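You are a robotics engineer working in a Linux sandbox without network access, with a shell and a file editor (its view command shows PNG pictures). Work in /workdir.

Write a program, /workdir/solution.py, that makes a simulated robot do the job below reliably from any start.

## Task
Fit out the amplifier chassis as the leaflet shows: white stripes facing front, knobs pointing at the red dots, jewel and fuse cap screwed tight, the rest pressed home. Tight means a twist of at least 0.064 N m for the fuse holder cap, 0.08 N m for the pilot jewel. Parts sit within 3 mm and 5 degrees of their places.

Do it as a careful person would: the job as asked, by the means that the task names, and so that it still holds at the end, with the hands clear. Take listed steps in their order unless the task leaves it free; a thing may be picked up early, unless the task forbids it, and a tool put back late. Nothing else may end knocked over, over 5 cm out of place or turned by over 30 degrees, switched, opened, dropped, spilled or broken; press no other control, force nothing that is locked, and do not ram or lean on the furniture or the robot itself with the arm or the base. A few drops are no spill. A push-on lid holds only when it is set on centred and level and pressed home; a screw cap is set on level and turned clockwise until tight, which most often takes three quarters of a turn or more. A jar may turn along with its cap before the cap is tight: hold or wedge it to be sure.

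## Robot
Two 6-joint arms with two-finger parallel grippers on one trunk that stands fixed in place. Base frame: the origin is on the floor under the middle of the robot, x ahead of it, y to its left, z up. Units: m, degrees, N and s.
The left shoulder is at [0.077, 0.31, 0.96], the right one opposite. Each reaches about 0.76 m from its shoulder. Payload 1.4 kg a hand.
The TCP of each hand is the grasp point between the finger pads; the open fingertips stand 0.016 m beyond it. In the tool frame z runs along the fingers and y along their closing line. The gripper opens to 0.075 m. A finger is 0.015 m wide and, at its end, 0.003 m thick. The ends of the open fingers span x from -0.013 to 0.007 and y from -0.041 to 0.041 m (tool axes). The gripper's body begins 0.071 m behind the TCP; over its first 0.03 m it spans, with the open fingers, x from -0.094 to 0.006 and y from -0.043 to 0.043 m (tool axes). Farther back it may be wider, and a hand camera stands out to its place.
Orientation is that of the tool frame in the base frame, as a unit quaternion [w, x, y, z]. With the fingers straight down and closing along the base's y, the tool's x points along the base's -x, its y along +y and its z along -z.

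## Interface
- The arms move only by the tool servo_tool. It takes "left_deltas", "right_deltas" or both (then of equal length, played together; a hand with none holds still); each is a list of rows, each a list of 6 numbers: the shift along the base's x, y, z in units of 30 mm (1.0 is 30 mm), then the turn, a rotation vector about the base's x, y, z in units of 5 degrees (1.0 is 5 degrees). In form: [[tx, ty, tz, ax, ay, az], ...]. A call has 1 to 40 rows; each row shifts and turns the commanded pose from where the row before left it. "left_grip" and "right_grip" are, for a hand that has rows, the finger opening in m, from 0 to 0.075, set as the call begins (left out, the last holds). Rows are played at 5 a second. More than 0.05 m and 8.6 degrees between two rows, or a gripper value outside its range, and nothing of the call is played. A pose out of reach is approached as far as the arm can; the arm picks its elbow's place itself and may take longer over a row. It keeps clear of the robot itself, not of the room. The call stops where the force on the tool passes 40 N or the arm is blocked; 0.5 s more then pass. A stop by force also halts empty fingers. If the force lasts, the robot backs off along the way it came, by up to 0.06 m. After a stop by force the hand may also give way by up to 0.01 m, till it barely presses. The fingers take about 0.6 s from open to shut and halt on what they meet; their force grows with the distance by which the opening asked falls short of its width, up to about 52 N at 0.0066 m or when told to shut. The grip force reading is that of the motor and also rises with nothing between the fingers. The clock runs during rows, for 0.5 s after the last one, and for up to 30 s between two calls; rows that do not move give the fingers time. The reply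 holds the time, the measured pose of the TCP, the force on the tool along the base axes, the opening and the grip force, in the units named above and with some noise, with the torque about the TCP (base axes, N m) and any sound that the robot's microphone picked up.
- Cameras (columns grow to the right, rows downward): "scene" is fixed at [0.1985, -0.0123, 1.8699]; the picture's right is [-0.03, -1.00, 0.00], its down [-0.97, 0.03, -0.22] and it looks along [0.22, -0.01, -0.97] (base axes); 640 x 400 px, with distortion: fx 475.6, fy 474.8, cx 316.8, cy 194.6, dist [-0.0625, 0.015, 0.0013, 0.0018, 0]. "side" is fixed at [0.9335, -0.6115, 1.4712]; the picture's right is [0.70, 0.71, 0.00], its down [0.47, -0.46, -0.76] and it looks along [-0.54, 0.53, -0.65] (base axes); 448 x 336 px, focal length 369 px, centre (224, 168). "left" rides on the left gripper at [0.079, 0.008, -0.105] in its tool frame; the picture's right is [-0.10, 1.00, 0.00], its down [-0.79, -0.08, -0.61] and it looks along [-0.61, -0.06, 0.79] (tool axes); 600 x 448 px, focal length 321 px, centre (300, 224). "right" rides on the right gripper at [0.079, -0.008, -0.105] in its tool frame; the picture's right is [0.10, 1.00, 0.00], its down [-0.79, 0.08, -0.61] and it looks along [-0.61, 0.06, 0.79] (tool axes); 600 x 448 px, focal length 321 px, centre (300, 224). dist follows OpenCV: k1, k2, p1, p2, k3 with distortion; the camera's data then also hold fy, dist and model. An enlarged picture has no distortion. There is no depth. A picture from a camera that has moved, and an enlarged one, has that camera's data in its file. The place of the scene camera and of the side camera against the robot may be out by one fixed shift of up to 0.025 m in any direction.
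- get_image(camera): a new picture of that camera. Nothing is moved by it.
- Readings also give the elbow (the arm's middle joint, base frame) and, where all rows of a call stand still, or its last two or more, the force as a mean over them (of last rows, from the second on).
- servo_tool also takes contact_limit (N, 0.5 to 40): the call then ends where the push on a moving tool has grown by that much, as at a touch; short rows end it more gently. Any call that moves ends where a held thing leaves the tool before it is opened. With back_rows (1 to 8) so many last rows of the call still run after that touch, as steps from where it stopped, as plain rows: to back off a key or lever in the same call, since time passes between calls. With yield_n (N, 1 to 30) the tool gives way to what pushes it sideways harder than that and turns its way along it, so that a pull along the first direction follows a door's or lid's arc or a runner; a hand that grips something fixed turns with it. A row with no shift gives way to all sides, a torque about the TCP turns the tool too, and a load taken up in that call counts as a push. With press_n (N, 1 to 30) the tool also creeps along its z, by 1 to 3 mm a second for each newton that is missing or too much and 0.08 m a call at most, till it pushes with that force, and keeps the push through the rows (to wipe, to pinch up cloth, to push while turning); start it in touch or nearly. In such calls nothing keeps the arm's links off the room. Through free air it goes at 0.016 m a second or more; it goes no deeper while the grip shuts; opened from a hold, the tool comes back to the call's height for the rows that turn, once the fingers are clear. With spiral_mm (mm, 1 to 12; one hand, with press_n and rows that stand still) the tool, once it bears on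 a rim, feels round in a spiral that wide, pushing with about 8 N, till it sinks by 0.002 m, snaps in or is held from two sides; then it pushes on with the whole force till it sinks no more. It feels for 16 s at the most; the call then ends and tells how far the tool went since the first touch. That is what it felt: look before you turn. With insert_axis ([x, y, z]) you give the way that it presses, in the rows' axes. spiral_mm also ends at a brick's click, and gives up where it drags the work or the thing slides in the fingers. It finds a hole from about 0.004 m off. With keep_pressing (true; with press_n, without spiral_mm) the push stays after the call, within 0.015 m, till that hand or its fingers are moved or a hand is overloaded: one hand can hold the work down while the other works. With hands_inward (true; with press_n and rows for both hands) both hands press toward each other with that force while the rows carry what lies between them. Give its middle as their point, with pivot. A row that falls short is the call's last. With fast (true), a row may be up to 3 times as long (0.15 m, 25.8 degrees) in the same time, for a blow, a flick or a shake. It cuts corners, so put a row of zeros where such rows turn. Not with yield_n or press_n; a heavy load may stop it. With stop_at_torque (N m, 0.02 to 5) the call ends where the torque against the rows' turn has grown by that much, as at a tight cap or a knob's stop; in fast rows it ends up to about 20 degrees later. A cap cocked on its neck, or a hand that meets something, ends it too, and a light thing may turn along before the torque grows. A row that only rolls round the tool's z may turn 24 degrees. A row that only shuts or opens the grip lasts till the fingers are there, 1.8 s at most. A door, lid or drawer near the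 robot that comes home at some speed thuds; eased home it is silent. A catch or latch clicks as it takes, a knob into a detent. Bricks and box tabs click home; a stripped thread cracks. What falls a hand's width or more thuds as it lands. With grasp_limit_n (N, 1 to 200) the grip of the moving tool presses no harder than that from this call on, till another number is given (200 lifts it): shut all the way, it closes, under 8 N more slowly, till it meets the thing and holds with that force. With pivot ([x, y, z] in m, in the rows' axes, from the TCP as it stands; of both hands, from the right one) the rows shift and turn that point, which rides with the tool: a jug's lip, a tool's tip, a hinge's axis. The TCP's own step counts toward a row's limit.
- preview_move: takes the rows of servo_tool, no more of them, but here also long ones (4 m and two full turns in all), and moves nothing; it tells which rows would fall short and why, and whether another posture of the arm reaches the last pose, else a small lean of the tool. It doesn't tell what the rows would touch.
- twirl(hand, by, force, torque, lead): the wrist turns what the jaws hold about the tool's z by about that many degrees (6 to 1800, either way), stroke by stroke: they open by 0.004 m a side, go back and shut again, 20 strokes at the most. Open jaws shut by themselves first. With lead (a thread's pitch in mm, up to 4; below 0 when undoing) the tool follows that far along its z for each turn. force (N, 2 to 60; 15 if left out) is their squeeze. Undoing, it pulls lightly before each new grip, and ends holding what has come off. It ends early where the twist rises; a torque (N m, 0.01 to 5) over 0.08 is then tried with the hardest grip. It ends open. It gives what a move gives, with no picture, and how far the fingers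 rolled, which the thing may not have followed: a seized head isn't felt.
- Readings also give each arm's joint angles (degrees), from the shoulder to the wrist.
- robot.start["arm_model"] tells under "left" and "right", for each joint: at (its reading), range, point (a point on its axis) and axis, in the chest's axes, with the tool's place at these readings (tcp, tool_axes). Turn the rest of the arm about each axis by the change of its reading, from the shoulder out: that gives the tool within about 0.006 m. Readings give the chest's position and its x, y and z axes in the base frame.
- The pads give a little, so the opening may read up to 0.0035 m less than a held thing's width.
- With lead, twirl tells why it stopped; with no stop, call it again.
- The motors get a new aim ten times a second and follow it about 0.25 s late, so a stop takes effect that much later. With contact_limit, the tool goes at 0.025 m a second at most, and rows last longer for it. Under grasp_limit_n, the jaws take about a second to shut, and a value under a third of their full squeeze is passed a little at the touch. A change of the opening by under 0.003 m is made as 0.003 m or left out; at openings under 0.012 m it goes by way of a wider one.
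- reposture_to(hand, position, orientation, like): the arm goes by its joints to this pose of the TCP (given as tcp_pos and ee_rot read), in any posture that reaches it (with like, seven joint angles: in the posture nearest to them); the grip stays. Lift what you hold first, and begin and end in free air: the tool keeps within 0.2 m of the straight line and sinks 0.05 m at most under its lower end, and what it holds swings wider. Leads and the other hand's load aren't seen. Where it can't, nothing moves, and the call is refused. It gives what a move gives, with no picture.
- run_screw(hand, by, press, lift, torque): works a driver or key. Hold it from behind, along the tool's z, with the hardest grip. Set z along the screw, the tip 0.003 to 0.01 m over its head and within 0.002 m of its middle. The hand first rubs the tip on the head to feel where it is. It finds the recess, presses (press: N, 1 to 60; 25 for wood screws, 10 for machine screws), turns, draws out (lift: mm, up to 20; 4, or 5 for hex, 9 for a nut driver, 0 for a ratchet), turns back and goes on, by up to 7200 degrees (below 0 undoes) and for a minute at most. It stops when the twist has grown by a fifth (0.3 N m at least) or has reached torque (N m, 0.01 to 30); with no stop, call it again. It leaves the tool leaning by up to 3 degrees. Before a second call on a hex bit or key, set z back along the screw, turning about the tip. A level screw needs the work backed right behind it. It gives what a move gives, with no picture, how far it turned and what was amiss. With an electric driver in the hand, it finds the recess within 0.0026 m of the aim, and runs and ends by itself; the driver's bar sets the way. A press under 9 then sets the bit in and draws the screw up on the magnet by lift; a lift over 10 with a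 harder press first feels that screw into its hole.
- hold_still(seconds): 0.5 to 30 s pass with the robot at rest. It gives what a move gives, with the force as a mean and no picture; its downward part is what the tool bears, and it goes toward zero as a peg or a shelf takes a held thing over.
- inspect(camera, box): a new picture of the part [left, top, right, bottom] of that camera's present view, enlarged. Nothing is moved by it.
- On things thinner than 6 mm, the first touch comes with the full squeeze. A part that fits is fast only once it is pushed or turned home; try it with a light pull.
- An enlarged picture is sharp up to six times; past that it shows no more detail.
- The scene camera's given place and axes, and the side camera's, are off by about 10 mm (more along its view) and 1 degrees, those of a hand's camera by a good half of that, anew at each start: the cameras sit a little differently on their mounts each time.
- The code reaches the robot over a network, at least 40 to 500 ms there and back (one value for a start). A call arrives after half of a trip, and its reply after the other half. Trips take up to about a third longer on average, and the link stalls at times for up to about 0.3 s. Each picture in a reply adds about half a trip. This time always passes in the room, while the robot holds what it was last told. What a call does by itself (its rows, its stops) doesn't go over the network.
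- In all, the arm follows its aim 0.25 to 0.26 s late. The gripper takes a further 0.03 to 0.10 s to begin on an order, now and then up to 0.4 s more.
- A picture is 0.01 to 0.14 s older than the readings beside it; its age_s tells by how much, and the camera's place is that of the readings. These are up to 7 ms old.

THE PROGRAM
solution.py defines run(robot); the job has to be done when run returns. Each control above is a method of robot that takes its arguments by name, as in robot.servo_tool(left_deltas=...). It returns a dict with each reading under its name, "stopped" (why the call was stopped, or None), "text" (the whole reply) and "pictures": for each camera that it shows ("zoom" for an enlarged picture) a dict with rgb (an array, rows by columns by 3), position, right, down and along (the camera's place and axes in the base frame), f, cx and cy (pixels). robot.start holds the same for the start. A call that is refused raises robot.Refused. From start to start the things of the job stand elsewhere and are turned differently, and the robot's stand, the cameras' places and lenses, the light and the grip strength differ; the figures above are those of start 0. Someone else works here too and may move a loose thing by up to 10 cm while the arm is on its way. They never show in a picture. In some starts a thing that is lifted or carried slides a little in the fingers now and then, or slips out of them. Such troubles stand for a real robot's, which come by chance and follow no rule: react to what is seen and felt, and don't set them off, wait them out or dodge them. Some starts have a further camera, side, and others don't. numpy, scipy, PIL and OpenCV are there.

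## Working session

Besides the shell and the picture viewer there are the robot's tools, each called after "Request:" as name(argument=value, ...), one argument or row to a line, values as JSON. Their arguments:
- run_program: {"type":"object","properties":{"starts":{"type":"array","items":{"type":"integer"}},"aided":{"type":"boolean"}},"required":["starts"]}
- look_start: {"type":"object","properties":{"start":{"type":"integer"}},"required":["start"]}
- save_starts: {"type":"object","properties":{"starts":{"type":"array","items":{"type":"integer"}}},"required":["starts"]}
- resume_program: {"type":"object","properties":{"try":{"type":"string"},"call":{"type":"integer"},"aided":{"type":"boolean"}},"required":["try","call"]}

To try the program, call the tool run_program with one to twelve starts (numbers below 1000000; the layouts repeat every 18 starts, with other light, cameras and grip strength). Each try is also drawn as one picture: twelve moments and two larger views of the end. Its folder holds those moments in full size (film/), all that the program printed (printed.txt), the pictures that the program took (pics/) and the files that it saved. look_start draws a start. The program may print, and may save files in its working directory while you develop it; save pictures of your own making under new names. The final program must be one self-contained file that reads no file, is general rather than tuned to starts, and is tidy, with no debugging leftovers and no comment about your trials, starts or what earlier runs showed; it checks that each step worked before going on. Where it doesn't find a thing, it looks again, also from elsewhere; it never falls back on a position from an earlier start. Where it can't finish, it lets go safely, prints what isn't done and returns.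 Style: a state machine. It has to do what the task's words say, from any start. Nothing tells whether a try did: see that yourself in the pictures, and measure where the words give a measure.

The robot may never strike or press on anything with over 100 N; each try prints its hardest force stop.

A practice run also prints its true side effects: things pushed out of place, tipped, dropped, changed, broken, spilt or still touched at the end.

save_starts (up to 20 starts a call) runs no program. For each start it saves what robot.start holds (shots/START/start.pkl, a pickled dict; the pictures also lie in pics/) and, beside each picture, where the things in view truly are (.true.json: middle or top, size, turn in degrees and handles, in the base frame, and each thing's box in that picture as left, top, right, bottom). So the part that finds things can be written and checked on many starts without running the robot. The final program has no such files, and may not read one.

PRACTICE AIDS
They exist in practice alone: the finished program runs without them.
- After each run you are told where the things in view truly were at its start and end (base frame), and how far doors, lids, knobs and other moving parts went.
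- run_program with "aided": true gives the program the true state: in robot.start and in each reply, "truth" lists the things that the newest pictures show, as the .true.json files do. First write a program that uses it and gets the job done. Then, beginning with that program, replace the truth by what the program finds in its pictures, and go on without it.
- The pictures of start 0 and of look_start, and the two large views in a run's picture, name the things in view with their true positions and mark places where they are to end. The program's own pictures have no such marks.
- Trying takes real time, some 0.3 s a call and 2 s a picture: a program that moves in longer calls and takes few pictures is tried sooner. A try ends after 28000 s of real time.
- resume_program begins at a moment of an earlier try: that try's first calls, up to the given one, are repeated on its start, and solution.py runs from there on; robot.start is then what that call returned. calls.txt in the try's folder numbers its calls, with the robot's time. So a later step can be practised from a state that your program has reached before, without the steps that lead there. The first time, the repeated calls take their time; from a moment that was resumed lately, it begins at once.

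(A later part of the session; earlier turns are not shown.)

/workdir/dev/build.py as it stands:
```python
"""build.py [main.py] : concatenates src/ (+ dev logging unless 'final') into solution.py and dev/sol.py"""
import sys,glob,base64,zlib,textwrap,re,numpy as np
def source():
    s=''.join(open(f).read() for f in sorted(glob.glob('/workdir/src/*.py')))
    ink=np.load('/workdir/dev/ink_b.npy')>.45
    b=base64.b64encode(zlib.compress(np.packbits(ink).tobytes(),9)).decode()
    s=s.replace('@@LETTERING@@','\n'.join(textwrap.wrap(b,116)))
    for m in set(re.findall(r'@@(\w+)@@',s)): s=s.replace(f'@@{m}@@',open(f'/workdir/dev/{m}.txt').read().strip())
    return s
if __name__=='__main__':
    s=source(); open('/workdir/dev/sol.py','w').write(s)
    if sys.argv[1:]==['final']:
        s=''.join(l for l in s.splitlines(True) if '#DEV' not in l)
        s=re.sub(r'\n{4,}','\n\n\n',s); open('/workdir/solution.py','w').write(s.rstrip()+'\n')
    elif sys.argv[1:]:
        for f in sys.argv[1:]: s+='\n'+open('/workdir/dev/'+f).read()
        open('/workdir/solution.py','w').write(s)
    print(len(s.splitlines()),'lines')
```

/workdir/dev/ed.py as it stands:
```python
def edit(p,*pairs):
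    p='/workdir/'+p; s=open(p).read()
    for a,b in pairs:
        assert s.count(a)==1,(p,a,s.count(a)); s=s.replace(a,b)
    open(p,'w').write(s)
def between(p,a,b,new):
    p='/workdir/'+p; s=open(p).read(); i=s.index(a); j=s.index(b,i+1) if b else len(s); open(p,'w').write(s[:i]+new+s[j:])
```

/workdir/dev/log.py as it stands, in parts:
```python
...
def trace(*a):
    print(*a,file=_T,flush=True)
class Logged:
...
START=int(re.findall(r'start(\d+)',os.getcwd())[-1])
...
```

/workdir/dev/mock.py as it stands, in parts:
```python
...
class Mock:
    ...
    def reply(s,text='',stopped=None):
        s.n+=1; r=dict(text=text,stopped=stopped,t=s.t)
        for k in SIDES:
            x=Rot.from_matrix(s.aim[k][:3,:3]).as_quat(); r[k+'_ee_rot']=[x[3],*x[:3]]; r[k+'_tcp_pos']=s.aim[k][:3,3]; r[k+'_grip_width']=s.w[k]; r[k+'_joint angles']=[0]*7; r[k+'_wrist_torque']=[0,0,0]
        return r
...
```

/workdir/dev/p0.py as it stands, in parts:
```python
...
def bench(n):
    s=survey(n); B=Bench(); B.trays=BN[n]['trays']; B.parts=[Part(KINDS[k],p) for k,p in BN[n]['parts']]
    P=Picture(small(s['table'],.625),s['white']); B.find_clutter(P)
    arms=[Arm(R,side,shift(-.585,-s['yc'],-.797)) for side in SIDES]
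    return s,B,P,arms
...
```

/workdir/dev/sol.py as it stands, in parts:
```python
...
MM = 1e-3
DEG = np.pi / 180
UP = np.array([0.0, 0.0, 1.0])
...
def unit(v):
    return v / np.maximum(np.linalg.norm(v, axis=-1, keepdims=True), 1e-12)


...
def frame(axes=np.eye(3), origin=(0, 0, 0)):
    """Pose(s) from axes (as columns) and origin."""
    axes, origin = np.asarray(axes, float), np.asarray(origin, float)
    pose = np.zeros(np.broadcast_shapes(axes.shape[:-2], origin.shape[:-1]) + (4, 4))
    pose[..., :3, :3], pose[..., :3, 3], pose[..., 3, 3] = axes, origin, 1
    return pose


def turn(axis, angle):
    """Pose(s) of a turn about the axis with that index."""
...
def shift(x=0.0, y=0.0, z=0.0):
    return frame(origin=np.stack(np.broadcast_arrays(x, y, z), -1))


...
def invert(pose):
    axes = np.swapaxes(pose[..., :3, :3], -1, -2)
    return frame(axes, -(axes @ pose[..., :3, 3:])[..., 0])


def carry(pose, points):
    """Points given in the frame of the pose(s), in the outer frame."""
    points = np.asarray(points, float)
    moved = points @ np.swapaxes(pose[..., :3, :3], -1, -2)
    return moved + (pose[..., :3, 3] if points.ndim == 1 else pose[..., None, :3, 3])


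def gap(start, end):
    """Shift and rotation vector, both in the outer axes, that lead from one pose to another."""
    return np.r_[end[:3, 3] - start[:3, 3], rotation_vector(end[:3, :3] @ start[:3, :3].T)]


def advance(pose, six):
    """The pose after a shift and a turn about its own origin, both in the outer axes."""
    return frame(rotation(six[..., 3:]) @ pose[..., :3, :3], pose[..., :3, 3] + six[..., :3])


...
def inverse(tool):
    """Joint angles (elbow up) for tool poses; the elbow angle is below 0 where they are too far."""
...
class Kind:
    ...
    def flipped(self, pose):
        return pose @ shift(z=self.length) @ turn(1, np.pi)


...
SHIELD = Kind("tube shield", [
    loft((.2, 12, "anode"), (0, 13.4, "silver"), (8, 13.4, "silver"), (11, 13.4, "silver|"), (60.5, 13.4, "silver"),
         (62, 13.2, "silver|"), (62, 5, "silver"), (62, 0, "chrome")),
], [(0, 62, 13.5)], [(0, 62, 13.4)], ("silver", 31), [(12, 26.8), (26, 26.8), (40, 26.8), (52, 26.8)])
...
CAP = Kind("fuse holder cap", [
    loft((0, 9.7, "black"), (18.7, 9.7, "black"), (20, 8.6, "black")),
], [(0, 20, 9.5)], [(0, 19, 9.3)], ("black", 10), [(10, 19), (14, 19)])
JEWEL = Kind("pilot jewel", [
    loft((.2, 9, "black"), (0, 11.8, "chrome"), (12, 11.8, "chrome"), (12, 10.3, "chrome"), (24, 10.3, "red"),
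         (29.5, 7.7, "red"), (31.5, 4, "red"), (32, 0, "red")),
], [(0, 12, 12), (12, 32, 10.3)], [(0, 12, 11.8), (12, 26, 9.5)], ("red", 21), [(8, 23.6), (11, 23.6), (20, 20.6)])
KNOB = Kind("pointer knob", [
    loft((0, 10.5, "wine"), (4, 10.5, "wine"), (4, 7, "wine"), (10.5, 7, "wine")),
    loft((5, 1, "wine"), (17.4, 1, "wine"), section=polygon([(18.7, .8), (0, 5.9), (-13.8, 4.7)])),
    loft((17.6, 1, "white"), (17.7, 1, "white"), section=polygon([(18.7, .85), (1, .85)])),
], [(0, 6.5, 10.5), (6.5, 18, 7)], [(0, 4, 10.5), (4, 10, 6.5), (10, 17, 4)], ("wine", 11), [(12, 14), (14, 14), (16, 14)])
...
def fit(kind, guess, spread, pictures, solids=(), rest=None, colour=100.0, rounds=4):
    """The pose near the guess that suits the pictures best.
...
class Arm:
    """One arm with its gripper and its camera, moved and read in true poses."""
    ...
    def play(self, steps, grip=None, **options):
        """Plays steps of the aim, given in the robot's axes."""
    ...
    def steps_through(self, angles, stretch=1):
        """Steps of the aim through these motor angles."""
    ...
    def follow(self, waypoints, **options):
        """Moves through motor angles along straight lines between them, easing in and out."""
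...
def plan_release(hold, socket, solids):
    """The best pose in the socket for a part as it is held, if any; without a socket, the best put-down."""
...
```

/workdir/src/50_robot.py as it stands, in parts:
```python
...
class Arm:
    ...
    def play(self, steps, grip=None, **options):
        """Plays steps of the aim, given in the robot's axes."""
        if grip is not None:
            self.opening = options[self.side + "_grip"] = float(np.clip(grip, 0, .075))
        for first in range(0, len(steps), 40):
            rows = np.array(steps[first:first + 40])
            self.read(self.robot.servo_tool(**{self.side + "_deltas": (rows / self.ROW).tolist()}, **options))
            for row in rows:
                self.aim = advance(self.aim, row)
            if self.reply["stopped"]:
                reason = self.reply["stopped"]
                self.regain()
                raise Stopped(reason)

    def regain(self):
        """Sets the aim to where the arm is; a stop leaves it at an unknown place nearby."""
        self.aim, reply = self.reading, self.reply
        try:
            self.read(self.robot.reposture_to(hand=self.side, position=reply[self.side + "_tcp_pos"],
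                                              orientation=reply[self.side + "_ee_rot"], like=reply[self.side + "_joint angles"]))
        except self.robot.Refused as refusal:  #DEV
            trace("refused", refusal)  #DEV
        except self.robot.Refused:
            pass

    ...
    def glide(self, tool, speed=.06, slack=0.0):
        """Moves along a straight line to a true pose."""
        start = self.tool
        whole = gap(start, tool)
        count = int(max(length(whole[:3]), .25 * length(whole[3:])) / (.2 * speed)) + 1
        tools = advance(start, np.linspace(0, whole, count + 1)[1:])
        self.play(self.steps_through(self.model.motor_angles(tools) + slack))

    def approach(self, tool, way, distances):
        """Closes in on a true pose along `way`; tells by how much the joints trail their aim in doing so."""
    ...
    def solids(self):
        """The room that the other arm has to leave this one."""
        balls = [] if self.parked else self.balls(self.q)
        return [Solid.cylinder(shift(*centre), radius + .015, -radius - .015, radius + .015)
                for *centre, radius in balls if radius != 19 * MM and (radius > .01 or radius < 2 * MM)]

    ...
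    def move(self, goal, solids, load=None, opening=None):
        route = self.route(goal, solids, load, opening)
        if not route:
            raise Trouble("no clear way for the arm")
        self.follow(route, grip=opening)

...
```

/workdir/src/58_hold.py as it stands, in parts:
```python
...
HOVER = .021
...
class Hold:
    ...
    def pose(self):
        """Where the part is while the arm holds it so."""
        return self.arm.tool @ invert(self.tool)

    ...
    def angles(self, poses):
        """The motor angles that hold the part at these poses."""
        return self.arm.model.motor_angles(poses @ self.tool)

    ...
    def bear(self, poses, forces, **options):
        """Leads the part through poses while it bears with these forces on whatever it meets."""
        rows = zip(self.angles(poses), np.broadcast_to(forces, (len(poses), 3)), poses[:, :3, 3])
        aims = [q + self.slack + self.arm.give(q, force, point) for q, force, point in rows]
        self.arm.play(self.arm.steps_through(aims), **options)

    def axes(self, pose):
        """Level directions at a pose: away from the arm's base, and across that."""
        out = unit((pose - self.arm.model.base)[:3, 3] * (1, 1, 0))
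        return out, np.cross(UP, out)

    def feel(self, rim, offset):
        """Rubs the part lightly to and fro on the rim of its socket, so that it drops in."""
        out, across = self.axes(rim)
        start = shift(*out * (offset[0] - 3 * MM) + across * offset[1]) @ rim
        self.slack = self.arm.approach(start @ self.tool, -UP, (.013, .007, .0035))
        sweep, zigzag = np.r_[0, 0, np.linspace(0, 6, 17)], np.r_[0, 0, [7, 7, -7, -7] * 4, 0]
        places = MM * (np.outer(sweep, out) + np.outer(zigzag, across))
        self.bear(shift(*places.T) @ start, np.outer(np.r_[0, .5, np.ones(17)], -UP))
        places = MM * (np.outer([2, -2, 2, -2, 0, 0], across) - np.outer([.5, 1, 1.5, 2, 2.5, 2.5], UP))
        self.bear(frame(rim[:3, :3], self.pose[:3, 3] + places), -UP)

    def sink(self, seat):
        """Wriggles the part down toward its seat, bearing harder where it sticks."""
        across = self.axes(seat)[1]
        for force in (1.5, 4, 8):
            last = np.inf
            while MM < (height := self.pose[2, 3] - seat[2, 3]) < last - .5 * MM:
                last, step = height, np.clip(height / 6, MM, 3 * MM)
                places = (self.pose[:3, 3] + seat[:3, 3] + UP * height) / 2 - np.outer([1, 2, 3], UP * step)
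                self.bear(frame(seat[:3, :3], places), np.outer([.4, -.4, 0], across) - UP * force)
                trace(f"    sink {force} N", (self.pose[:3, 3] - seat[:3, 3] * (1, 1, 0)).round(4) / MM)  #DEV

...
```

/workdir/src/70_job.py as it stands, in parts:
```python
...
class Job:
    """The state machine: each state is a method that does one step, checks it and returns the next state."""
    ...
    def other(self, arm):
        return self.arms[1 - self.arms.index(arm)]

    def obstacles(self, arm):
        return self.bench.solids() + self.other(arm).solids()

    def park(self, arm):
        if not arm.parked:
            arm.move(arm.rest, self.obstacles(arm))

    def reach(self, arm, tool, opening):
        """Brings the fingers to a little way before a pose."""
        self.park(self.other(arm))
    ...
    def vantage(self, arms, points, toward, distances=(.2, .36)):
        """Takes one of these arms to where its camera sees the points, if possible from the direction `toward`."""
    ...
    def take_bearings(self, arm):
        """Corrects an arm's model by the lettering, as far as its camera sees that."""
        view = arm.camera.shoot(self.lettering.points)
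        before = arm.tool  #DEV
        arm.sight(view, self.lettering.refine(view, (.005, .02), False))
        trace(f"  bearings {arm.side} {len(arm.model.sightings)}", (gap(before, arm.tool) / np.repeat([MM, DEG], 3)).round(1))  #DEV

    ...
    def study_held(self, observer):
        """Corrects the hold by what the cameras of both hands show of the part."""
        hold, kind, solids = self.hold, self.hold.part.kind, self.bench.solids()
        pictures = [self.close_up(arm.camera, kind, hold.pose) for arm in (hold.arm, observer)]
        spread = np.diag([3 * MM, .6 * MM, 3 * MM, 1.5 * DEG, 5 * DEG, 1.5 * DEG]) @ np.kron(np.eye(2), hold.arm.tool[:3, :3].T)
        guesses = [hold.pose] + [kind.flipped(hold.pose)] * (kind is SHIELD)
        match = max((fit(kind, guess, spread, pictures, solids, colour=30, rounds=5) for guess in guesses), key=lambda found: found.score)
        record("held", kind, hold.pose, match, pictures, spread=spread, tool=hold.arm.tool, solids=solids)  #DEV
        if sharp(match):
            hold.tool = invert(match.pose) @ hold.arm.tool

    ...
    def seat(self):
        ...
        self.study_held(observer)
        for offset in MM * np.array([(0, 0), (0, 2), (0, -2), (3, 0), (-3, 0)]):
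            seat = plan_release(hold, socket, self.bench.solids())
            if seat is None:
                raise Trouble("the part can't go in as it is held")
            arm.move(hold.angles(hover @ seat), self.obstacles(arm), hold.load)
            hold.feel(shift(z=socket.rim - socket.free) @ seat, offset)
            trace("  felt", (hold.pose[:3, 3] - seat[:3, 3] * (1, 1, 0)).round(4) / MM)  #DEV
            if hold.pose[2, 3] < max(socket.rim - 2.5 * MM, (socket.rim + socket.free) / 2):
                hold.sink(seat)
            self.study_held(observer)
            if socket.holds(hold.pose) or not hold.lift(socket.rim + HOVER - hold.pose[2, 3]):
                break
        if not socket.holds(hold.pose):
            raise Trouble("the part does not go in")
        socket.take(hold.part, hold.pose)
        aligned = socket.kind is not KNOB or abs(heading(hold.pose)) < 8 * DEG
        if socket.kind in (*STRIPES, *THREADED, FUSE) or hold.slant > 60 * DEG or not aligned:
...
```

```bash
cd /workdir; sed 's/ \+/ /g; s/\[ /[/g; s/ \]/]/g' runs/027_start29/trace.txt | grep "held fuse h\|^X" | sed 's/ax .*moved/mv/' | cut -c1-150 | head -48
```

```text
 held fuse holder cap [-68. 150.1 43.6] mv [-0.1 0.1 -0.3] 1d ERR [3. 0.1 -1.4] tilt 1/1 yaw -79.0
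X 0 0 [0.3 0.8] [-2.2 1.2 4.7] [0.3 1.6 -1.8] [0.7 1.9 -1.7] [0. 2.5 -2.8]
X 0 1 [0.3 0.8] [-2.1 0.6 3.3] [2.1 -1.3 -1.] [1.8 -2.6 -1.6] [1.1 -2.6 -2.5]
X 0 2 [0.3 0.8] [-0.3 1.1 1.4] [-1.4 2. -1.4] [-1.5 2.2 -1.7] [-2.3 2.5 -2.7]
X 0 3 [0.3 0.8] [-1. 1. 1.6] [-1.1 1.2 -1.9] [-0.8 -0.2 -1.8] [-1.5 -0.1 -2.7]
 held fuse holder cap [-69.8 148.2 38.3] mv [0. -0.2 0.4] 1d ERR [1.2 2.2 -0.7] tilt 1/0 yaw -79.0
X 1 0 [0.3 -1.3] [-2.5 -1.7 2.3] [-0.4 -1.6 -1.6] [-0.2 -1.7 -1.4] [-1.2 -2.2 -2.3]
X 1 1 [0.3 -1.3] [-2.7 -0.1 2.9] [2. 0.2 -1.8] [2.4 -0.9 -3.7] None
X 1 2 [0.3 -1.3] [0.2 -2. 3.7] [0.9 -1.4 -1.2] [0.9 -1.6 -1.5] [0.5 -1.5 -3.2]
X 1 3 [0.3 -1.3] [-1.3 -1.6 0.5] [-1.3 -0.8 -1.7] [-1.1 -1. -1.4] [-2.2 -0.3 -2.5]
 held fuse holder cap [-70.4 147.6 37.9] mv [-1. -1.1 0.7] 1d ERR [0.6 0.6 -0.1] tilt 1/0 yaw -79.0
X 2 0 [0.9 0.4] [-2.8 0.2 1.3] [1.3 0.6 -1.] [1.3 1. -1.] [0.7 0.9 -1.9]
X 2 1 [0.9 0.4] [-1.3 0.1 4.1] [4.2 -1.6 -0.7] [4. -2.6 -0.6] [2.8 -2.4 -2.]
X 2 2 [0.9 0.4] [0.6 -0.3 2.] [0.1 1.4 -0.6] [0.2 1.1 -0.9] [-0.4 1.4 -1.9]
X 2 3 [0.9 0.4] [1.1 0.3 1.4] [0.5 1.2 -4.2] [0.8 0.6 -4.] None
 held fuse holder cap [-64.2 153.6 39.7] mv [-0.4 -0.3 0.3] 1d ERR [0.8 0.6 -0.3] tilt 1/1 yaw -78.0
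X 3 0 [-0.5 0.6] [-4.4 -0.4 2.5] [-1.5 0.6 -0.5] [-2. 0.2 -0.6] [-2.8 0.4 -1.7]
X 3 1 [-0.5 0.6] [-4. 0.9 0.5] [-0. 0.1 -3.4] [0.2 -0.4 -3.6] None
X 3 2 [-0.5 0.6] [-1.1 -0.4 3.3] [0.3 0.3 -3.1] [0.3 0.4 -3.5] None
X 3 3 [-0.5 0.6] [-1.3 1.9 2.3] [-0.4 0.7 -3.6] [-0.1 -0.4 -3.5] None
 held fuse holder cap [-62.8 154.7 38.2] mv [0.8 0.7 -0.2] 1d ERR [0.2 0.7 -0.8] tilt 1/1 yaw -77.0
X 4 0 [0.4 0.3] [-3.6 -1.3 3.5] [0.5 -0.7 -0.2] [-0.4 -0.7 -0.8] [-1.2 0.4 -1.7]
X 4 1 [0.4 0.3] [-2.8 0.8 3.5] [4.2 -1.1 -0.2] [4.3 -2.4 -0.8] [2.7 -2.2 -2.]
X 4 2 [0.4 0.3] [-2.1 0.5 1.9] [0.8 1.9 -1.6] [0.9 2.2 -1.9] [-0. 2.1 -2.2]
X 4 3 [0.4 0.3] [-0.9 -0.7 0.6] [0.3 -0.9 -3.9] [0.8 -1. -3.8] None
 held fuse holder cap [-63.8 152.9 37.3] mv [-0.2 0.2 -0.1] 1d ERR [1.2 0.9 -0.7] tilt 1/1 yaw -76.0
X 5 0 [0. 0.5] [-3.9 -0.9 2.2] [0.4 -0. -0.3] [0.7 -0.6 -0.9] [-0.5 -1.2 -1.9]
X 5 1 [0. 0.5] [-3.5 -1.7 2.7] [3.9 1.5 -1.] [3.8 1.3 -0.9] [1.6 2. -1.9]
X 5 2 [0. 0.5] [1.2 0.3 7.] [0.2 -1.1 -3.9] [0.2 -0.8 -4.4] None
X 5 3 [0. 0.5] [-1.4 0.1 0.5] [0.2 -0.9 -3.7] [0.1 -0.4 -4.1] None
 held fuse holder cap [-62.3 152.3 36.7] mv [0.5 0.4 -0.1] 0d ERR [1.7 0.3 -0.3] tilt 0/1 yaw -77.0
X 6 0 [-0.7 -0.2] [-3.8 -1.5 3.2] [-0.8 -0.4 0.1] [-1. -0.6 -1.] [-2.5 0.1 -2.2]
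X 6 1 [-0.7 -0.2] [-1.5 -0.5 7.8] [0.7 -1. -4.] [0.9 -1.3 -4.] None
X 6 2 [-0.7 -0.2] [-1.2 -0.9 3.8] [0.6 -1.4 -3.5] [0.6 -1.4 -4.1] None
X 6 3 [-0.7 -0.2] [-0.9 -0.8 4.] [-2.1 0. -1.7] [-1.8 -1.5 -1.3] [-3.1 -0.9 -2.5]
 held fuse holder cap [-65.3 149. 39.5] mv [0.3 0.1 0.] 1d ERR [0.7 1. -0.5] tilt 1/2 yaw -77.0
X 7 0 [-0.5 0.6] [-3.9 -0.2 -0.2] [-0.9 1.8 -0.1] [-1.1 2. -1.] [-2.2 1.7 -2.3]
X 7 1 [-0.5 0.6] [-2.2 0.4 4.] [0.3 -0.5 -4.] [0.5 -0.8 -4.] None
X 7 2 [-0.5 0.6] [-2.7 0.2 0.1] [-0.2 -0.6 -0.8] [-0.8 -0.9 -1.2] [-1.4 -0.6 -2.5]
X 7 3 [-0.5 0.6] [4.4 -1. 8.8] [-4.5 0.4 -2.6] [-4.4 0.9 -2.3] [-5. 0.8 -3.2]
 held fuse holder cap [-68.4 148.9 38.4] mv [-0. 0.1 0.4] 1d ERR [0.6 0.9 -1.6] tilt 0/1 yaw -77.0
X 8 0 [0. -0.3] [-3.3 -1.8 -0.3] [0.4 -2.2 -0.5] [0.5 -2.2 -0.9] [-0.8 -2.5 -2.1]
X 8 1 [0. -0.3] [-3.6 -1.6 1.7] [2.9 1.8 -1.4] [2.7 2. -1.] [0.6 2.2 -2.1]
X 8 2 [0. -0.3] [-0.4 -1.3 1.9] [-0.4 -1.7 -1.1] [-0.4 -2.4 -1.2] [-1.4 -2.5 -2.5]
X 8 3 [0. -0.3] [-3.8 -0.3 -1.] [0.7 0.6 -4.8] [1.1 0.9 -4.7] None
 held fuse holder cap [-66.3 151.2 28.7] mv [0.1 0.1 0.2] 1d ERR [0.7 0.2 -0.3] tilt 1/0 yaw -76.0
X 9 0 [-0.8 -0.3] [-4.1 -0.6 2.] [0.1 -1. 0.2] [-0.1 -1.3 -1.1] [-1.6 -1.6 -2.2]
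X 9 1 [-0.8 -0.3] [-3.6 -0.4 5.1] [2.8 1. -1.4] [3.1 1.7 -1.3] [2.7 1.6 -2.3]
```

```bash
cd /workdir; for s in 26 0 22 25 29; do echo "== $s"; grep "approach 13" runs/027_start$s/trace.txt | sed 's/ \+/ /g; s/\[ /[/g; s/ \]/]/g; s/ approach 13 off //' | awk 'NR%5==1' | cut -d' ' -f1-6 | tr '\n' ' '; echo; done; sed -n 100,104p runs/027_start26/calls.txt | cut -c1-300
```

```text
== 26
[-1. -0.7 -3.2 0.4 0.3 -0.1] [-2.6 -0.3 -5.1 0.4 0.7 0.1] [-0.6 -0.9 2.2 0.1 0.1 0.1] [-3.8 0.6 -3.8 0.3 1. -0.] [-5. 0.4 -0.4 0. 0.1 -0.1] [-5.4 2.1 1.1 0.3 0.3 -0.1] [-5.4 0.7 3.4 0.1 0.3 -0.2] [-4.4 2.1 5.3 0.1 0.3 -0.] [-7.6 3. 4.9 0.3 0.4 -0.3] [-6.1 4.1 4.6 -0.1 0.2 -0.2] 
== 0
[0.7 -1.3 0.5 0.2 0. 0.] [-0.4 0.3 -0.9 -0. -0.3 0.1] [1.6 0.4 1.4 0.2 -0.1 0.4] [2.5 0.4 1.4 0. -0.5 -0.] [2.8 -1.1 -1.9 -0.2 0.1 0.3] [3.6 -2. -0.7 0.1 -0.1 0.1] [6. -3.2 -2.7 0.1 0.1 0.5] [6.7 -4.9 -0.4 0.6 -0.1 0.5] [8.8 -7.1 -2.9 0.3 -0.2 0.3] [8.6 -7.5 -5.1 0.4 0.2 0.4] [9.8 -8.9 -3.1 0.2 0.1 0.8] [10.2 -12.7 -5.2 -0.2 -0. 0.4] 
== 22
[1.7 -0.2 2.7 0. -0.3 0.1] [-0. 2. 1.4 0.2 0.1 -0.2] [2.8 2.2 0.9 -0. 0.1 0.1] [4.8 4.5 3.1 0.1 -0.1 0.] [3.6 3.9 -4.9 -0.5 0. -0.4] [2.9 5.2 -4.3 -0.2 0.3 0.1] [4.6 7.4 -3.1 -0.2 -0. 0.] [4.2 8.8 -1.4 -0.2 -0. 0.2] [4.9 8.7 -5.8 -0.5 0.4 -0.1] [3.8 9.3 -6.8 -0.5 0.1 0.2] [2.5 9.8 -12.4 -0.7 0.4 -0.3] 
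== 25
[-2.4 -1.2 -2.6 0.2 0.6 -0.3] [-1.9 -2.4 -4.8 0.5 0.9 -0.1] [-2.7 0.8 -4.3 -0.1 0.7 0.1] [-2.7 -1.5 -2.8 0.3 0.7 0.] [-1.7 -1.3 -2.2 0.1 0.6 -0.] [-1. -4.3 -0.5 -0.1 0.3 -0.] [-2.6 -1.9 -6.4 0.3 0.9 0.3] [0.5 -3.6 -0.6 0.4 0.4 0.3] [1.2 -4.5 -2.1 0.4 0.2 0.] [1.3 -4.6 -5. 0.2 0.7 0.4] [2.3 -5.7 -5.8 0.5 0.5 0.2] 
== 29
[-0.2 -1.6 -4.8 -0.5 0.7 -0.] [1.3 1.3 0.9 -0.2 0.4 -0.2] [0.9 2.6 -3.8 -0.2 0.4 0.] [3.3 1.2 -3.4 -0. 0.3 -0.] [3. 1.9 -2.4 -0.3 -0.1 -0.2] [4.2 1.3 -6.7 -0.3 0.3 -0.1] [4.2 1.9 -6.6 -0.3 0.1 0.1] [4.3 3.4 -8.1 -0.5 0.1 -0.1] [9. 3.4 -3.4 0.5 -0.8 0.1] [8.5 4.9 -4.3 0.3 -0.5 0.1] [5.8 3.2 -14.1 -0.3 0.3 0.1] 
100 181.8 s servo_tool
101 182.8 s servo_tool
102 183.8 s servo_tool
103 184.8 s servo_tool
104 189.3 s servo_tool
```

```bash
cd /workdir/dev; python3 - <<'E'
from ed import *
edit('src/70_job.py',('''        guesses = [hold.pose] + [kind.flipped(hold.pose)] * (kind is SHIELD)
        match = max((fit(kind, guess, spread, pictures, solids, colour=30, rounds=5) for guess in guesses), key=lambda found: found.score)
''','''        match = fit(kind, hold.pose, spread, pictures, solids, colour=30, rounds=5)
'''))
E
cat > x_drift.py <<'E'
def run(robot):
    global ROBOT
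    ROBOT=Logged(robot); arm=Arm(ROBOT,'left')
    arm.follow([arm.rest])
    tool=shift(.57,.12,.97)@turn(2,-.35)@turn(1,np.pi-45*DEG)
    q=inverse(invert(arm.origin)@tool); trace(q/DEG)
    arm.follow([q]); trace(arm.reply['text'])
    rng=np.random.default_rng(0)
    def off(name):
        o=[]
        for k in range(4):
            arm.play([np.r_[s*.006*np.array([1,1,1]),0,0,0] for s in (1,-1,-1,1)]); o.append(gap(arm.aim,arm.reading)/np.repeat([MM,DEG],3))
        trace(name,np.mean(o,0).round(1),'sd',np.std(o,0)[:3].round(1))
    off('start')
    mode=START%6
    for rep in range(4):
        for k in range(25):
            if mode==0: arm.play([np.zeros(6)])
            if mode==1: arm.play([np.r_[0,0,.015,0,0,0]]*2); arm.play([np.r_[0,0,-.003,0,0,0]]*10)
            if mode==2:
                r=rng.normal(size=(10,6))*np.repeat([.003,.003],3); arm.play(list(r-r.mean(0)))
            if mode==3: arm.play([np.r_[.00014,-.00014,.00001,0,0,0]]*10+[np.r_[-.0014,.0014,-.0001,0,0,0]])
            if mode==4: arm.play([np.r_[0,0,0,0,4*DEG,0]]*2+[np.r_[0,0,0,4*DEG,0,0]]*2); arm.play(arm.steps_through([q]))
            if mode==5:
                a=np.arange(12)*np.pi/3; arm.play(arm.steps_through([*inverse(invert(arm.origin)@shift(.007*np.cos(a),.007*np.sin(a),0)@tool),q]))
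        off(f'mode {mode} rep {rep}')
E
cd ..; python3 dev/build.py log.py x_drift.py
```

```text
2376 lines
```

Request:
run_program(
  starts=[0,19,20,21,22,23],
  aided=true,
)

```text
start 0: the program ran to its end; ended at 112 s after 122 calls; force stops 0; side effects: none; picture: runs/028_start0/film.png
truly, at the start (base frame, m): mains fuse middle [0.463, -0.195, 0.761], turned -90.0 degrees; rectifier tube middle [0.415, 0.473, 0.758], turned -171.0 degrees; power tube middle [0.681, 0.33, 0.755], turned -14.0 degrees; power tube middle [0.503, 0.31, 0.791], turned -90.0 degrees; preamp tube middle [0.413, 0.415, 0.779], turned -90.0 degrees; preamp tube middle [0.339, 0.452, 0.75], turned 62.0 degrees; preamp tube middle [0.636, 0.457, 0.75], turned 100.0 degrees; tube shield middle [0.597, -0.23, 0.77], turned -65.0 degrees; tube shield middle [0.695, -0.286, 0.754], turned 127.0 degrees; tube shield middle [0.472, -0.409, 0.754], turned 22.0 degrees; can capacitor middle [0.503, 0.4, 0.786], turned -90.0 degrees; pilot bulb middle [0.463, -0.275, 0.76], turned -90.0 degrees; fuse holder cap middle [0.388, -0.233, 0.766], turned 76.0 degrees; pilot jewel middle [0.403, -0.3, 0.772], turned -90.0 degrees; pointer knob middle [0.525, -0.195, 0.765], turned -90.0 degrees; pointer knob middle [0.525, -0.255, 0.765], turned -90.0 degrees
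truly, at the end (base frame, m): mains fuse middle [0.463, -0.195, 0.761], turned -90.0 degrees; rectifier tube middle [0.415, 0.473, 0.758], turned -171.0 degrees; power tube middle [0.681, 0.33, 0.755], turned -14.0 degrees; power tube middle [0.503, 0.31, 0.791], turned -90.0 degrees; preamp tube middle [0.413, 0.415, 0.779], turned -90.0 degrees; preamp tube middle [0.339, 0.452, 0.75], turned 62.0 degrees; preamp tube middle [0.636, 0.457, 0.75], turned 100.0 degrees; tube shield middle [0.597, -0.23, 0.77], turned -65.0 degrees; tube shield middle [0.695, -0.286, 0.754], turned 127.0 degrees; tube shield middle [0.472, -0.409, 0.754], turned 22.0 degrees; can capacitor middle [0.503, 0.4, 0.786], turned -90.0 degrees; pilot bulb middle [0.463, -0.275, 0.76], turned -90.0 degrees; fuse holder cap middle [0.388, -0.233, 0.766], turned 76.0 degrees; pilot jewel middle [0.403, -0.3, 0.772], turned -90.0 degrees; pointer knob middle [0.525, -0.195, 0.765], turned -90.0 degrees; pointer knob middle [0.525, -0.255, 0.765], turned -90.0 degrees

start 19: the program ran to its end; ended at 391 s after 222 calls; force stops 0; side effects: none; picture: runs/028_start19/film.png
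truly, at the start (base frame, m): mains fuse middle [0.463, -0.245, 0.761], turned -90.0 degrees; rectifier tube middle [0.611, 0.492, 0.759], turned -83.0 degrees; power tube middle [0.687, 0.291, 0.755], turned 169.0 degrees; power tube middle [0.503, 0.26, 0.791], turned -90.0 degrees; preamp tube middle [0.336, 0.335, 0.75], turned -102.0 degrees; preamp tube middle [0.486, 0.441, 0.75], turned 138.0 degrees; preamp tube middle [0.442, 0.44, 0.75], turned 171.0 degrees; tube shield middle [0.685, -0.276, 0.754], turned -159.0 degrees; tube shield middle [0.615, -0.224, 0.769], turned 2.0 degrees; tube shield middle [0.582, -0.418, 0.754], turned 9.0 degrees; can capacitor middle [0.503, 0.35, 0.786], turned -90.0 degrees; fuse holder cap middle [0.422, -0.263, 0.766], turned -90.0 degrees; pilot jewel middle [0.406, -0.334, 0.767], turned 64.0 degrees; pointer knob middle [0.525, -0.245, 0.765], turned -90.0 degrees; pointer knob middle [0.525, -0.305, 0.765], turned -90.0 degrees; pointer knob middle [0.525, -0.365, 0.765], turned -90.0 degrees
truly, at the end (base frame, m): mains fuse middle [0.463, -0.245, 0.761], turned -90.0 degrees; rectifier tube middle [0.611, 0.492, 0.759], turned -83.0 degrees; power tube middle [0.687, 0.291, 0.755], turned 169.0 degrees; power tube middle [0.503, 0.26, 0.791], turned -90.0 degrees; preamp tube middle [0.336, 0.335, 0.75], turned -102.0 degrees; preamp tube middle [0.486, 0.441, 0.75], turned 138.0 degrees; preamp tube middle [0.442, 0.44, 0.75], turned 171.0 degrees; tube shield middle [0.685, -0.276, 0.754], turned -159.0 degrees; tube shield middle [0.615, -0.224, 0.769], turned 2.0 degrees; tube shield middle [0.582, -0.418, 0.754], turned 9.0 degrees; can capacitor middle [0.503, 0.35, 0.786], turned -90.0 degrees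; fuse holder cap middle [0.422, -0.263, 0.766], turned -90.0 degrees; pilot jewel middle [0.406, -0.334, 0.767], turned 64.0 degrees; pointer knob middle [0.525, -0.245, 0.765], turned -90.0 degrees; pointer knob middle [0.525, -0.305, 0.765], turned -90.0 degrees; pointer knob middle [0.525, -0.365, 0.765], turned -90.0 degrees

start 20: the program ran to its end; ended at 326 s after 122 calls; force stops 0; side effects: none; picture: runs/028_start20/film.png
truly, at the start (base frame, m): rectifier tube middle [0.561, 0.368, 0.794], turned 51.0 degrees; power tube middle [0.672, 0.161, 0.755], turned -107.0 degrees; power tube middle [0.503, 0.21, 0.791], turned -90.0 degrees; preamp tube middle [0.427, 0.388, 0.75], turned 134.0 degrees; preamp tube middle [0.488, 0.373, 0.75], turned -176.0 degrees; preamp tube middle [0.638, 0.373, 0.75], turned 11.0 degrees; tube shield middle [0.685, -0.347, 0.753], turned -1.0 degrees; tube shield middle [0.629, -0.366, 0.765], turned -38.0 degrees; tube shield middle [0.542, -0.525, 0.754], turned 45.0 degrees; can capacitor middle [0.503, 0.3, 0.786], turned -90.0 degrees; pilot bulb middle [0.453, -0.376, 0.76], turned -94.0 degrees; fuse holder cap middle [0.397, -0.312, 0.766], turned -94.0 degrees; pilot jewel middle [0.389, -0.412, 0.767], turned 118.0 degrees; pointer knob middle [0.521, -0.3, 0.765], turned -94.0 degrees; pointer knob middle [0.517, -0.36, 0.765], turned -94.0 degrees; pointer knob middle [0.513, -0.42, 0.765], turned -94.0 degrees
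truly, at the end (base frame, m): rectifier tube middle [0.561, 0.368, 0.794], turned 51.0 degrees; power tube middle [0.672, 0.161, 0.755], turned -107.0 degrees; preamp tube middle [0.427, 0.388, 0.75], turned 134.0 degrees; preamp tube middle [0.488, 0.373, 0.75], turned -176.0 degrees; preamp tube middle [0.638, 0.373, 0.75], turned 11.0 degrees; tube shield middle [0.685, -0.347, 0.753], turned -1.0 degrees; tube shield middle [0.629, -0.366, 0.765], turned -38.0 degrees; tube shield middle [0.542, -0.525, 0.754], turned 45.0 degrees; can capacitor middle [0.503, 0.3, 0.786], turned -90.0 degrees; pilot bulb middle [0.453, -0.376, 0.76], turned -94.0 degrees; fuse holder cap middle [0.397, -0.312, 0.766], turned -94.0 degrees; pilot jewel middle [0.389, -0.412, 0.767], turned 118.0 degrees; pointer knob middle [0.521, -0.3, 0.765], turned -94.0 degrees; pointer knob middle [0.517, -0.36, 0.765], turned -94.0 degrees; pointer knob middle [0.513, -0.42, 0.765], turned -94.0 degrees; amplifier chassis middle [0.585, -0.05, 0.8], turned -90.0 degrees

start 21: the program ran to its end; ended at 324 s after 122 calls; force stops 0; side effects: none; picture: runs/028_start21/film.png
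truly, at the start (base frame, m): mains fuse middle [0.463, -0.095, 0.761], turned -90.0 degrees; rectifier tube middle [0.512, 0.578, 0.758], turned 173.0 degrees; power tube middle [0.694, 0.427, 0.755], turned -90.0 degrees; power tube middle [0.503, 0.41, 0.791], turned -90.0 degrees; preamp tube middle [0.336, 0.547, 0.75], turned -123.0 degrees; preamp tube middle [0.413, 0.455, 0.779], turned -90.0 degrees; preamp tube middle [0.339, 0.383, 0.75], turned -90.0 degrees; tube shield middle [0.62, -0.046, 0.753], turned 93.0 degrees; tube shield middle [0.605, -0.133, 0.769], turned 90.0 degrees; tube shield middle [0.635, -0.215, 0.769], turned -59.0 degrees; can capacitor middle [0.503, 0.5, 0.786], turned -90.0 degrees; pilot bulb middle [0.463, -0.175, 0.76], turned -90.0 degrees; fuse holder cap middle [0.387, -0.115, 0.766], turned -67.0 degrees; pilot jewel middle [0.405, -0.185, 0.767], turned -107.0 degrees; pointer knob middle [0.525, -0.095, 0.765], turned -90.0 degrees; pointer knob middle [0.525, -0.155, 0.765], turned -90.0 degrees
truly, at the end (base frame, m): mains fuse middle [0.463, -0.095, 0.761], turned -90.0 degrees; rectifier tube middle [0.512, 0.578, 0.758], turned 173.0 degrees; power tube middle [0.694, 0.427, 0.755], turned -90.0 degrees; power tube middle [0.503, 0.41, 0.791], turned -90.0 degrees; preamp tube middle [0.336, 0.547, 0.75], turned -123.0 degrees; preamp tube middle [0.413, 0.455, 0.779], turned -90.0 degrees; preamp tube middle [0.339, 0.383, 0.75], turned -90.0 degrees; tube shield middle [0.62, -0.046, 0.753], turned 93.0 degrees; tube shield middle [0.605, -0.133, 0.769], turned 90.0 degrees; tube shield middle [0.635, -0.215, 0.769], turned -59.0 degrees; can capacitor middle [0.503, 0.5, 0.786], turned -90.0 degrees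; pilot bulb middle [0.463, -0.175, 0.76], turned -90.0 degrees; fuse holder cap middle [0.387, -0.115, 0.766], turned -67.0 degrees; pilot jewel middle [0.405, -0.185, 0.767], turned -107.0 degrees; pointer knob middle [0.525, -0.095, 0.765], turned -90.0 degrees; pointer knob middle [0.525, -0.155, 0.765], turned -90.0 degrees

start 22: the program ran to its end; ended at 295 s after 222 calls; force stops 0; side effects: none; picture: runs/028_start22/film.png
truly, at the start (base frame, m): mains fuse middle [0.463, -0.195, 0.761], turned -90.0 degrees; rectifier tube middle [0.583, 0.4, 0.801], turned -90.0 degrees; power tube middle [0.68, 0.327, 0.755], turned 169.0 degrees; power tube middle [0.503, 0.31, 0.791], turned -90.0 degrees; preamp tube middle [0.356, 0.486, 0.75], turned 130.0 degrees; preamp tube middle [0.412, 0.468, 0.75], turned 61.0 degrees; preamp tube middle [0.643, 0.446, 0.75], turned -1.0 degrees; tube shield middle [0.677, -0.228, 0.754], turned 63.0 degrees; tube shield middle [0.596, -0.167, 0.769], turned -131.0 degrees; tube shield middle [0.346, -0.366, 0.754], turned -178.0 degrees; can capacitor middle [0.503, 0.4, 0.786], turned -90.0 degrees; pilot bulb middle [0.463, -0.275, 0.76], turned -90.0 degrees; fuse holder cap middle [0.403, -0.215, 0.766], turned -90.0 degrees; pilot jewel middle [0.403, -0.3, 0.772], turned -90.0 degrees; pointer knob middle [0.525, -0.195, 0.765], turned -90.0 degrees; pointer knob middle [0.525, -0.255, 0.765], turned -90.0 degrees
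truly, at the end (base frame, m): mains fuse middle [0.463, -0.195, 0.761], turned -90.0 degrees; rectifier tube middle [0.583, 0.4, 0.801], turned -90.0 degrees; power tube middle [0.68, 0.327, 0.755], turned 169.0 degrees; power tube middle [0.503, 0.31, 0.791], turned -90.0 degrees; preamp tube middle [0.356, 0.486, 0.75], turned 130.0 degrees; preamp tube middle [0.412, 0.468, 0.75], turned 61.0 degrees; preamp tube middle [0.643, 0.446, 0.75], turned -1.0 degrees; tube shield middle [0.677, -0.228, 0.754], turned 63.0 degrees; tube shield middle [0.596, -0.167, 0.769], turned -131.0 degrees; tube shield middle [0.346, -0.366, 0.754], turned -178.0 degrees; can capacitor middle [0.503, 0.4, 0.786], turned -90.0 degrees; pilot bulb middle [0.463, -0.275, 0.76], turned -90.0 degrees; fuse holder cap middle [0.403, -0.215, 0.766], turned -90.0 degrees; pilot jewel middle [0.403, -0.3, 0.772], turned -90.0 degrees; pointer knob middle [0.525, -0.195, 0.765], turned -90.0 degrees; pointer knob middle [0.525, -0.255, 0.765], turned -90.0 degrees

start 23: the program ran to its end; ended at 353 s after 122 calls; force stops 0; side effects: none; picture: runs/028_start23/film.png
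truly, at the start (base frame, m): mains fuse middle [0.463, -0.195, 0.761], turned -90.0 degrees; rectifier tube middle [0.583, 0.4, 0.801], turned -90.0 degrees; power tube middle [0.583, 0.31, 0.791], turned -90.0 degrees; power tube middle [0.503, 0.31, 0.791], turned -90.0 degrees; preamp tube middle [0.575, 0.479, 0.75], turned 130.0 degrees; preamp tube middle [0.332, 0.346, 0.75], turned -91.0 degrees; preamp tube middle [0.447, 0.478, 0.75], turned 139.0 degrees; tube shield middle [0.652, -0.201, 0.762], turned 74.0 degrees; tube shield middle [0.585, -0.228, 0.77], turned -68.0 degrees; tube shield middle [0.601, -0.384, 0.754], turned 1.0 degrees; can capacitor middle [0.503, 0.4, 0.786], turned -90.0 degrees; pilot bulb middle [0.463, -0.275, 0.76], turned -90.0 degrees; fuse holder cap middle [0.422, -0.205, 0.766], turned 18.0 degrees; pilot jewel middle [0.403, -0.3, 0.772], turned -90.0 degrees; pointer knob middle [0.525, -0.195, 0.765], turned -90.0 degrees; pointer knob middle [0.513, -0.262, 0.765], turned 127.0 degrees
truly, at the end (base frame, m): mains fuse middle [0.463, -0.195, 0.761], turned -90.0 degrees; rectifier tube middle [0.583, 0.4, 0.801], turned -90.0 degrees; power tube middle [0.583, 0.31, 0.791], turned -90.0 degrees; power tube middle [0.503, 0.31, 0.791], turned -90.0 degrees; preamp tube middle [0.575, 0.479, 0.75], turned 130.0 degrees; preamp tube middle [0.332, 0.346, 0.75], turned -91.0 degrees; preamp tube middle [0.447, 0.478, 0.75], turned 139.0 degrees; tube shield middle [0.652, -0.201, 0.762], turned 74.0 degrees; tube shield middle [0.585, -0.228, 0.77], turned -68.0 degrees; tube shield middle [0.601, -0.384, 0.754], turned 1.0 degrees; can capacitor middle [0.503, 0.4, 0.786], turned -90.0 degrees; pilot bulb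 middle [0.463, -0.275, 0.76], turned -90.0 degrees; fuse holder cap middle [0.422, -0.205, 0.766], turned 18.0 degrees; pilot jewel middle [0.403, -0.3, 0.772], turned -90.0 degrees; pointer knob middle [0.525, -0.195, 0.765], turned -90.0 degrees; pointer knob middle [0.513, -0.262, 0.765], turned 127.0 degrees
```

```bash
cd /workdir; head -24 runs/028_start0/trace.txt | cut -c1-200 | grep -v "^right\|chest"; grep -h "^start\|^mode" runs/028_start{19,20,21,22,23}/trace.txt | sed 's/ \+/ /g'
```

```text
[-19.3233  29.6181  64.5818  27.0417  -0.5164   0.5164]
t: 7.8
left_tcp_pos: [0.5688, 0.1214, 0.9738]
left_ee_rot: [0.379, 0.16, 0.909, -0.065]
left_ft_force: [-1.0, 0.2, 1.6]
left_wrist_torque: [0.0, 0.03, -0.05]
left_grip_width: 0.075
left_gripper_force: 0.0
left_joint angles: [19.3, 29.0, 0.0, 78.6, 27.2, 89.6, -0.6]
left_elbow: [0.2002, 0.251, 1.191]
left joints allow a turn about the tool's z of: [120.0, -120.0]
start [-0.7 -1.1 -1.5  0.2  0.   0.1] sd [0.4 0.9 0.7]
mode 0 rep 0 [-0.4 -1.  -2.   0.2  0.1  0.1] sd [0.8 0.5 1. ]
mode 0 rep 1 [-0.5 -1.  -2.3  0.2  0.1  0. ] sd [0.4 0.3 1.2]
start [-0.8 -1.1 0.2 0.1 0.1 0.1] sd [0.5 0.4 0.7]
mode 1 rep 0 [-1.2 -0.8 -0.9 0. 0.1 0.1] sd [0.7 0.5 1.6]
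mode 1 rep 1 [-1. -1.5 -0.7 0.1 0.1 0.1] sd [0.4 0.4 2. ]
mode 1 rep 2 [-0.9 -1.8 0.7 0. 0.1 0. ] sd [0.4 0.2 1. ]
mode 1 rep 3 [-2. -0.8 -2.5 0.1 0.4 0. ] sd [0.9 0.4 1. ]
start [-0.4 -0.5 -1.5 0.2 0.1 -0. ] sd [0.8 0.6 0.9]
mode 2 rep 0 [ 0.2 0.2 -1.8 0.1 0.2 -0. ] sd [0.5 0.4 1. ]
mode 2 rep 1 [-0.4 0.4 -1.9 -0.1 0. 0.2] sd [0.2 0.3 1.2]
mode 2 rep 2 [-0.5 -0.1 -0.8 0.1 -0.1 -0. ] sd [0.7 0.6 0.4]
mode 2 rep 3 [-0.4 -1.6 -0.4 0.1 -0.1 0.1] sd [0.5 0.3 0.9]
start [-1.3 -0.9 -1.9 0.1 0.2 0.1] sd [0.2 0. 0.6]
mode 3 rep 0 [-11.2 8.7 -4.2 0.1 0.1 0.1] sd [0.3 0.4 1.2]
mode 3 rep 1 [-21.5 18.9 -7.2 0.1 0.2 0.2] sd [0.2 0.4 0.8]
mode 3 rep 2 [-31.1 29.2 -9.8 0.2 0.2 -0.2] sd [0.3 0.4 0.7]
mode 3 rep 3 [-41.3 39.6 -12.2 0.2 0.2 -0.2] sd [0.4 0.4 0.8]
start [-1.2 -1.6 -1.2 -0.2 0.2 -0.2] sd [0.3 0.1 2. ]
mode 4 rep 0 [-1.1 -1.2 -2.4 0.2 0.3 -0.2] sd [0.1 0.3 0.4]
mode 4 rep 1 [-1. -1.2 -0.8 0.1 0.4 -0.1] sd [0.5 0.3 1.3]
mode 4 rep 2 [-1.2 -1. -1.4 0.5 0.6 -0.3] sd [0.2 0.3 1.1]
mode 4 rep 3 [-0.5 -0.7 -1.2 0.6 0.7 -0.3] sd [0.6 0.5 0.4]
start [-1.3 -0.5 -0.9 -0. -0.1 0.2] sd [0.3 0.7 0.9]
mode 5 rep 0 [-0.9 -1.6 -0.7 0. 0.1 0.1] sd [0.5 0.7 1. ]
mode 5 rep 1 [-0.9 -1.1 -1.4 0. 0. 0.1] sd [0.6 0.5 1.3]
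mode 5 rep 2 [-1.3 -0.6 -3.3 0.1 0.2 0.1] sd [0.2 0.4 1. ]
mode 5 rep 3 [-1. 0. -2.9 0.1 0.2 0.1] sd [0.8 0.4 0.8]
```

```bash
cd /workdir/dev; python3 - <<'E'
from ed import *
edit('src/50_robot.py',('''        """Plays steps of the aim, given in the robot's axes."""
''','''        """Plays steps of the aim, given in the robot's axes; the robot takes shifts in tenths of a millimetre."""
        steps = np.array(steps)
        steps[:, :3] = np.diff(steps[:, :3].cumsum(0).round(4), axis=0, prepend=0)
'''),('rows = np.array(steps[first:first + 40])','rows = steps[first:first + 40]'),
('''"""Sets the aim to where the arm is; a stop leaves it at an unknown place nearby."""''','''"""Sets the aim to where the arm is; a stop, or many rows, leave it at an unknown place nearby."""'''))
edit('src/70_job.py',('''            arm.move(arm.rest, self.obstacles(arm))

    def reach''','''            arm.move(arm.rest, self.obstacles(arm))
            arm.regain()

    def reach'''),
('''            if hold.pose[2, 3] < max(socket.rim - 2.5 * MM, (socket.rim + socket.free) / 2):
''','''            if hold.pose[2, 3] < socket.rim + MM and np.hypot(*(hold.pose - seat)[:2, 3]) < 3.5 * MM:
'''))
between('src/58_hold.py','    def feel(','    def sink(','''    def feel(self, rim, offset):
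        """Rubs the part lightly to and fro on the rim of its socket, so that it drops in."""
        out, across = self.axes(rim)
        start = shift(*out * offset[0] + across * offset[1]) @ rim
        self.slack = self.arm.approach(start @ self.tool, -UP, (.013, .007, .0035))
        a = np.arange(36) * np.pi / 3
        places = MM * (np.outer(np.r_[0, 0, np.linspace(2, 5.5, 36) * np.cos(a), 0, 0], out) + np.outer(np.r_[0, 0, np.linspace(1, 4.5, 36) * np.sin(a), 0, 0], across))
        self.bear(shift(*places.T) @ start, np.outer(np.r_[0, .5, np.ones(38)], -1.5 * UP))

''')
E
cat > x_feel.py <<'E'
ONLY={29:[10,13],26:[10,13],19:[10],25:[11],0:[14],22:[9]}
_seat=Job.seat
def pattern(v):
    a=np.arange(30)*np.pi/3
    if v==0: return 0,np.r_[0,0,np.linspace(2,5.5,30)*np.cos(a),0,0],np.r_[0,0,np.linspace(1,4.5,30)*np.sin(a),0,0],np.r_[0,.5,np.ones(32)]*1.5
    if v==2: return 7,np.r_[0,0,np.linspace(2.5,6,30)*np.cos(a),0,0],np.r_[0,0,np.linspace(1.5,5,30)*np.sin(a),0,0],np.r_[0,.5,np.ones(32)]*2
    return (7 if v==1 else 12),np.r_[-4,-4,-4,np.linspace(-3,5,20),3],np.r_[0,0,0,[3.5,3.5,-3.5,-3.5]*5,0],np.r_[-1.5,0,.5,np.ones(21)]*2
def seat(self):
    if self.socket is not self.bench.sockets[-1]: return _seat(self)
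    hold, socket, seat = self.hold, self.socket, self.plan[1]
    arm, hover = hold.arm, shift(z=socket.rim - socket.free + HOVER)
    arm.move(hold.angles(hover @ seat), self.obstacles(arm), hold.load)
    side = unit(arm.tool[:3, 1] * (1, 1, 0))
    side *= np.sign(side @ (self.other(arm).model.base - seat)[:3, 3])
    points = carry(hold.pose, [(0, 0, z) for z in np.linspace(0, socket.kind.length, 6)])
    observer = self.vantage([self.other(arm)], points, unit(side + .45 * UP), (.22, .42))
    self.take_bearings(observer)
    rng=np.random.default_rng(1)
    hollow=socket.kind in (CAP,JEWEL,KNOB,SHIELD)
    for n in range(12):
        self.study_held(observer)
        err=rng.normal(size=2)*MM*.8
        for v in range(4):
            seat = plan_release(hold, socket, self.bench.solids())
            rim=shift(z=socket.rim - socket.free) @ seat
            out,across=hold.axes(rim)
            tilt,a,b,force=pattern(v)
            m=out if hollow else -out      # the top leans toward the robot
            start=shift(*out*err[0]+across*err[1])@rim
            lean=advance(start,np.r_[0,0,0,-across*tilt*DEG])
            arm.move(hold.angles(shift(z=HOVER)@lean),[])
            def where(): 
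                p=hold.pose[:3,3]-rim[:3,3]; return (np.array([p@out,p@across,p[2]])/MM).round(1)
            try:
                hold.slack=arm.approach(lean@hold.tool,-UP,(.013,.007,.0035))
                w0=where()
                hold.bear(shift(*(MM*(np.outer(a,m)+np.outer(b,across))).T)@lean,np.outer(force,-UP))
                w1=where()
                places = MM * (np.outer([2, -2, 2, -2, 2,-2, 0, 0], across) - np.outer([.5, 1, 1.5, 2, 2.5, 2.5,2.5,2.5], UP))
                back=np.outer([1,.8,.6,.4,.2,0,0,0],np.r_[0,0,0,-across*tilt*DEG])
                hold.bear(advance(frame(rim[:3, :3], hold.pose[:3, 3] + places),back), -UP*2)
                trace('X',n,v,(err/MM).round(1),w0,w1,where())
            except Trouble as e: trace('X',n,v,(err/MM).round(1),'trouble',e)
            arm.glide(shift(z=socket.rim+HOVER+.004-hold.pose[2,3])@arm.tool)
            if hold.pose[2,3]<socket.rim+.008: trace('stuck',where()); arm.glide(shift(z=.025)@arm.tool)
    return _seat(self)
Job.seat=seat
E
cd ..; python3 dev/build.py log.py x_feel.py
```

```text
2398 lines
```

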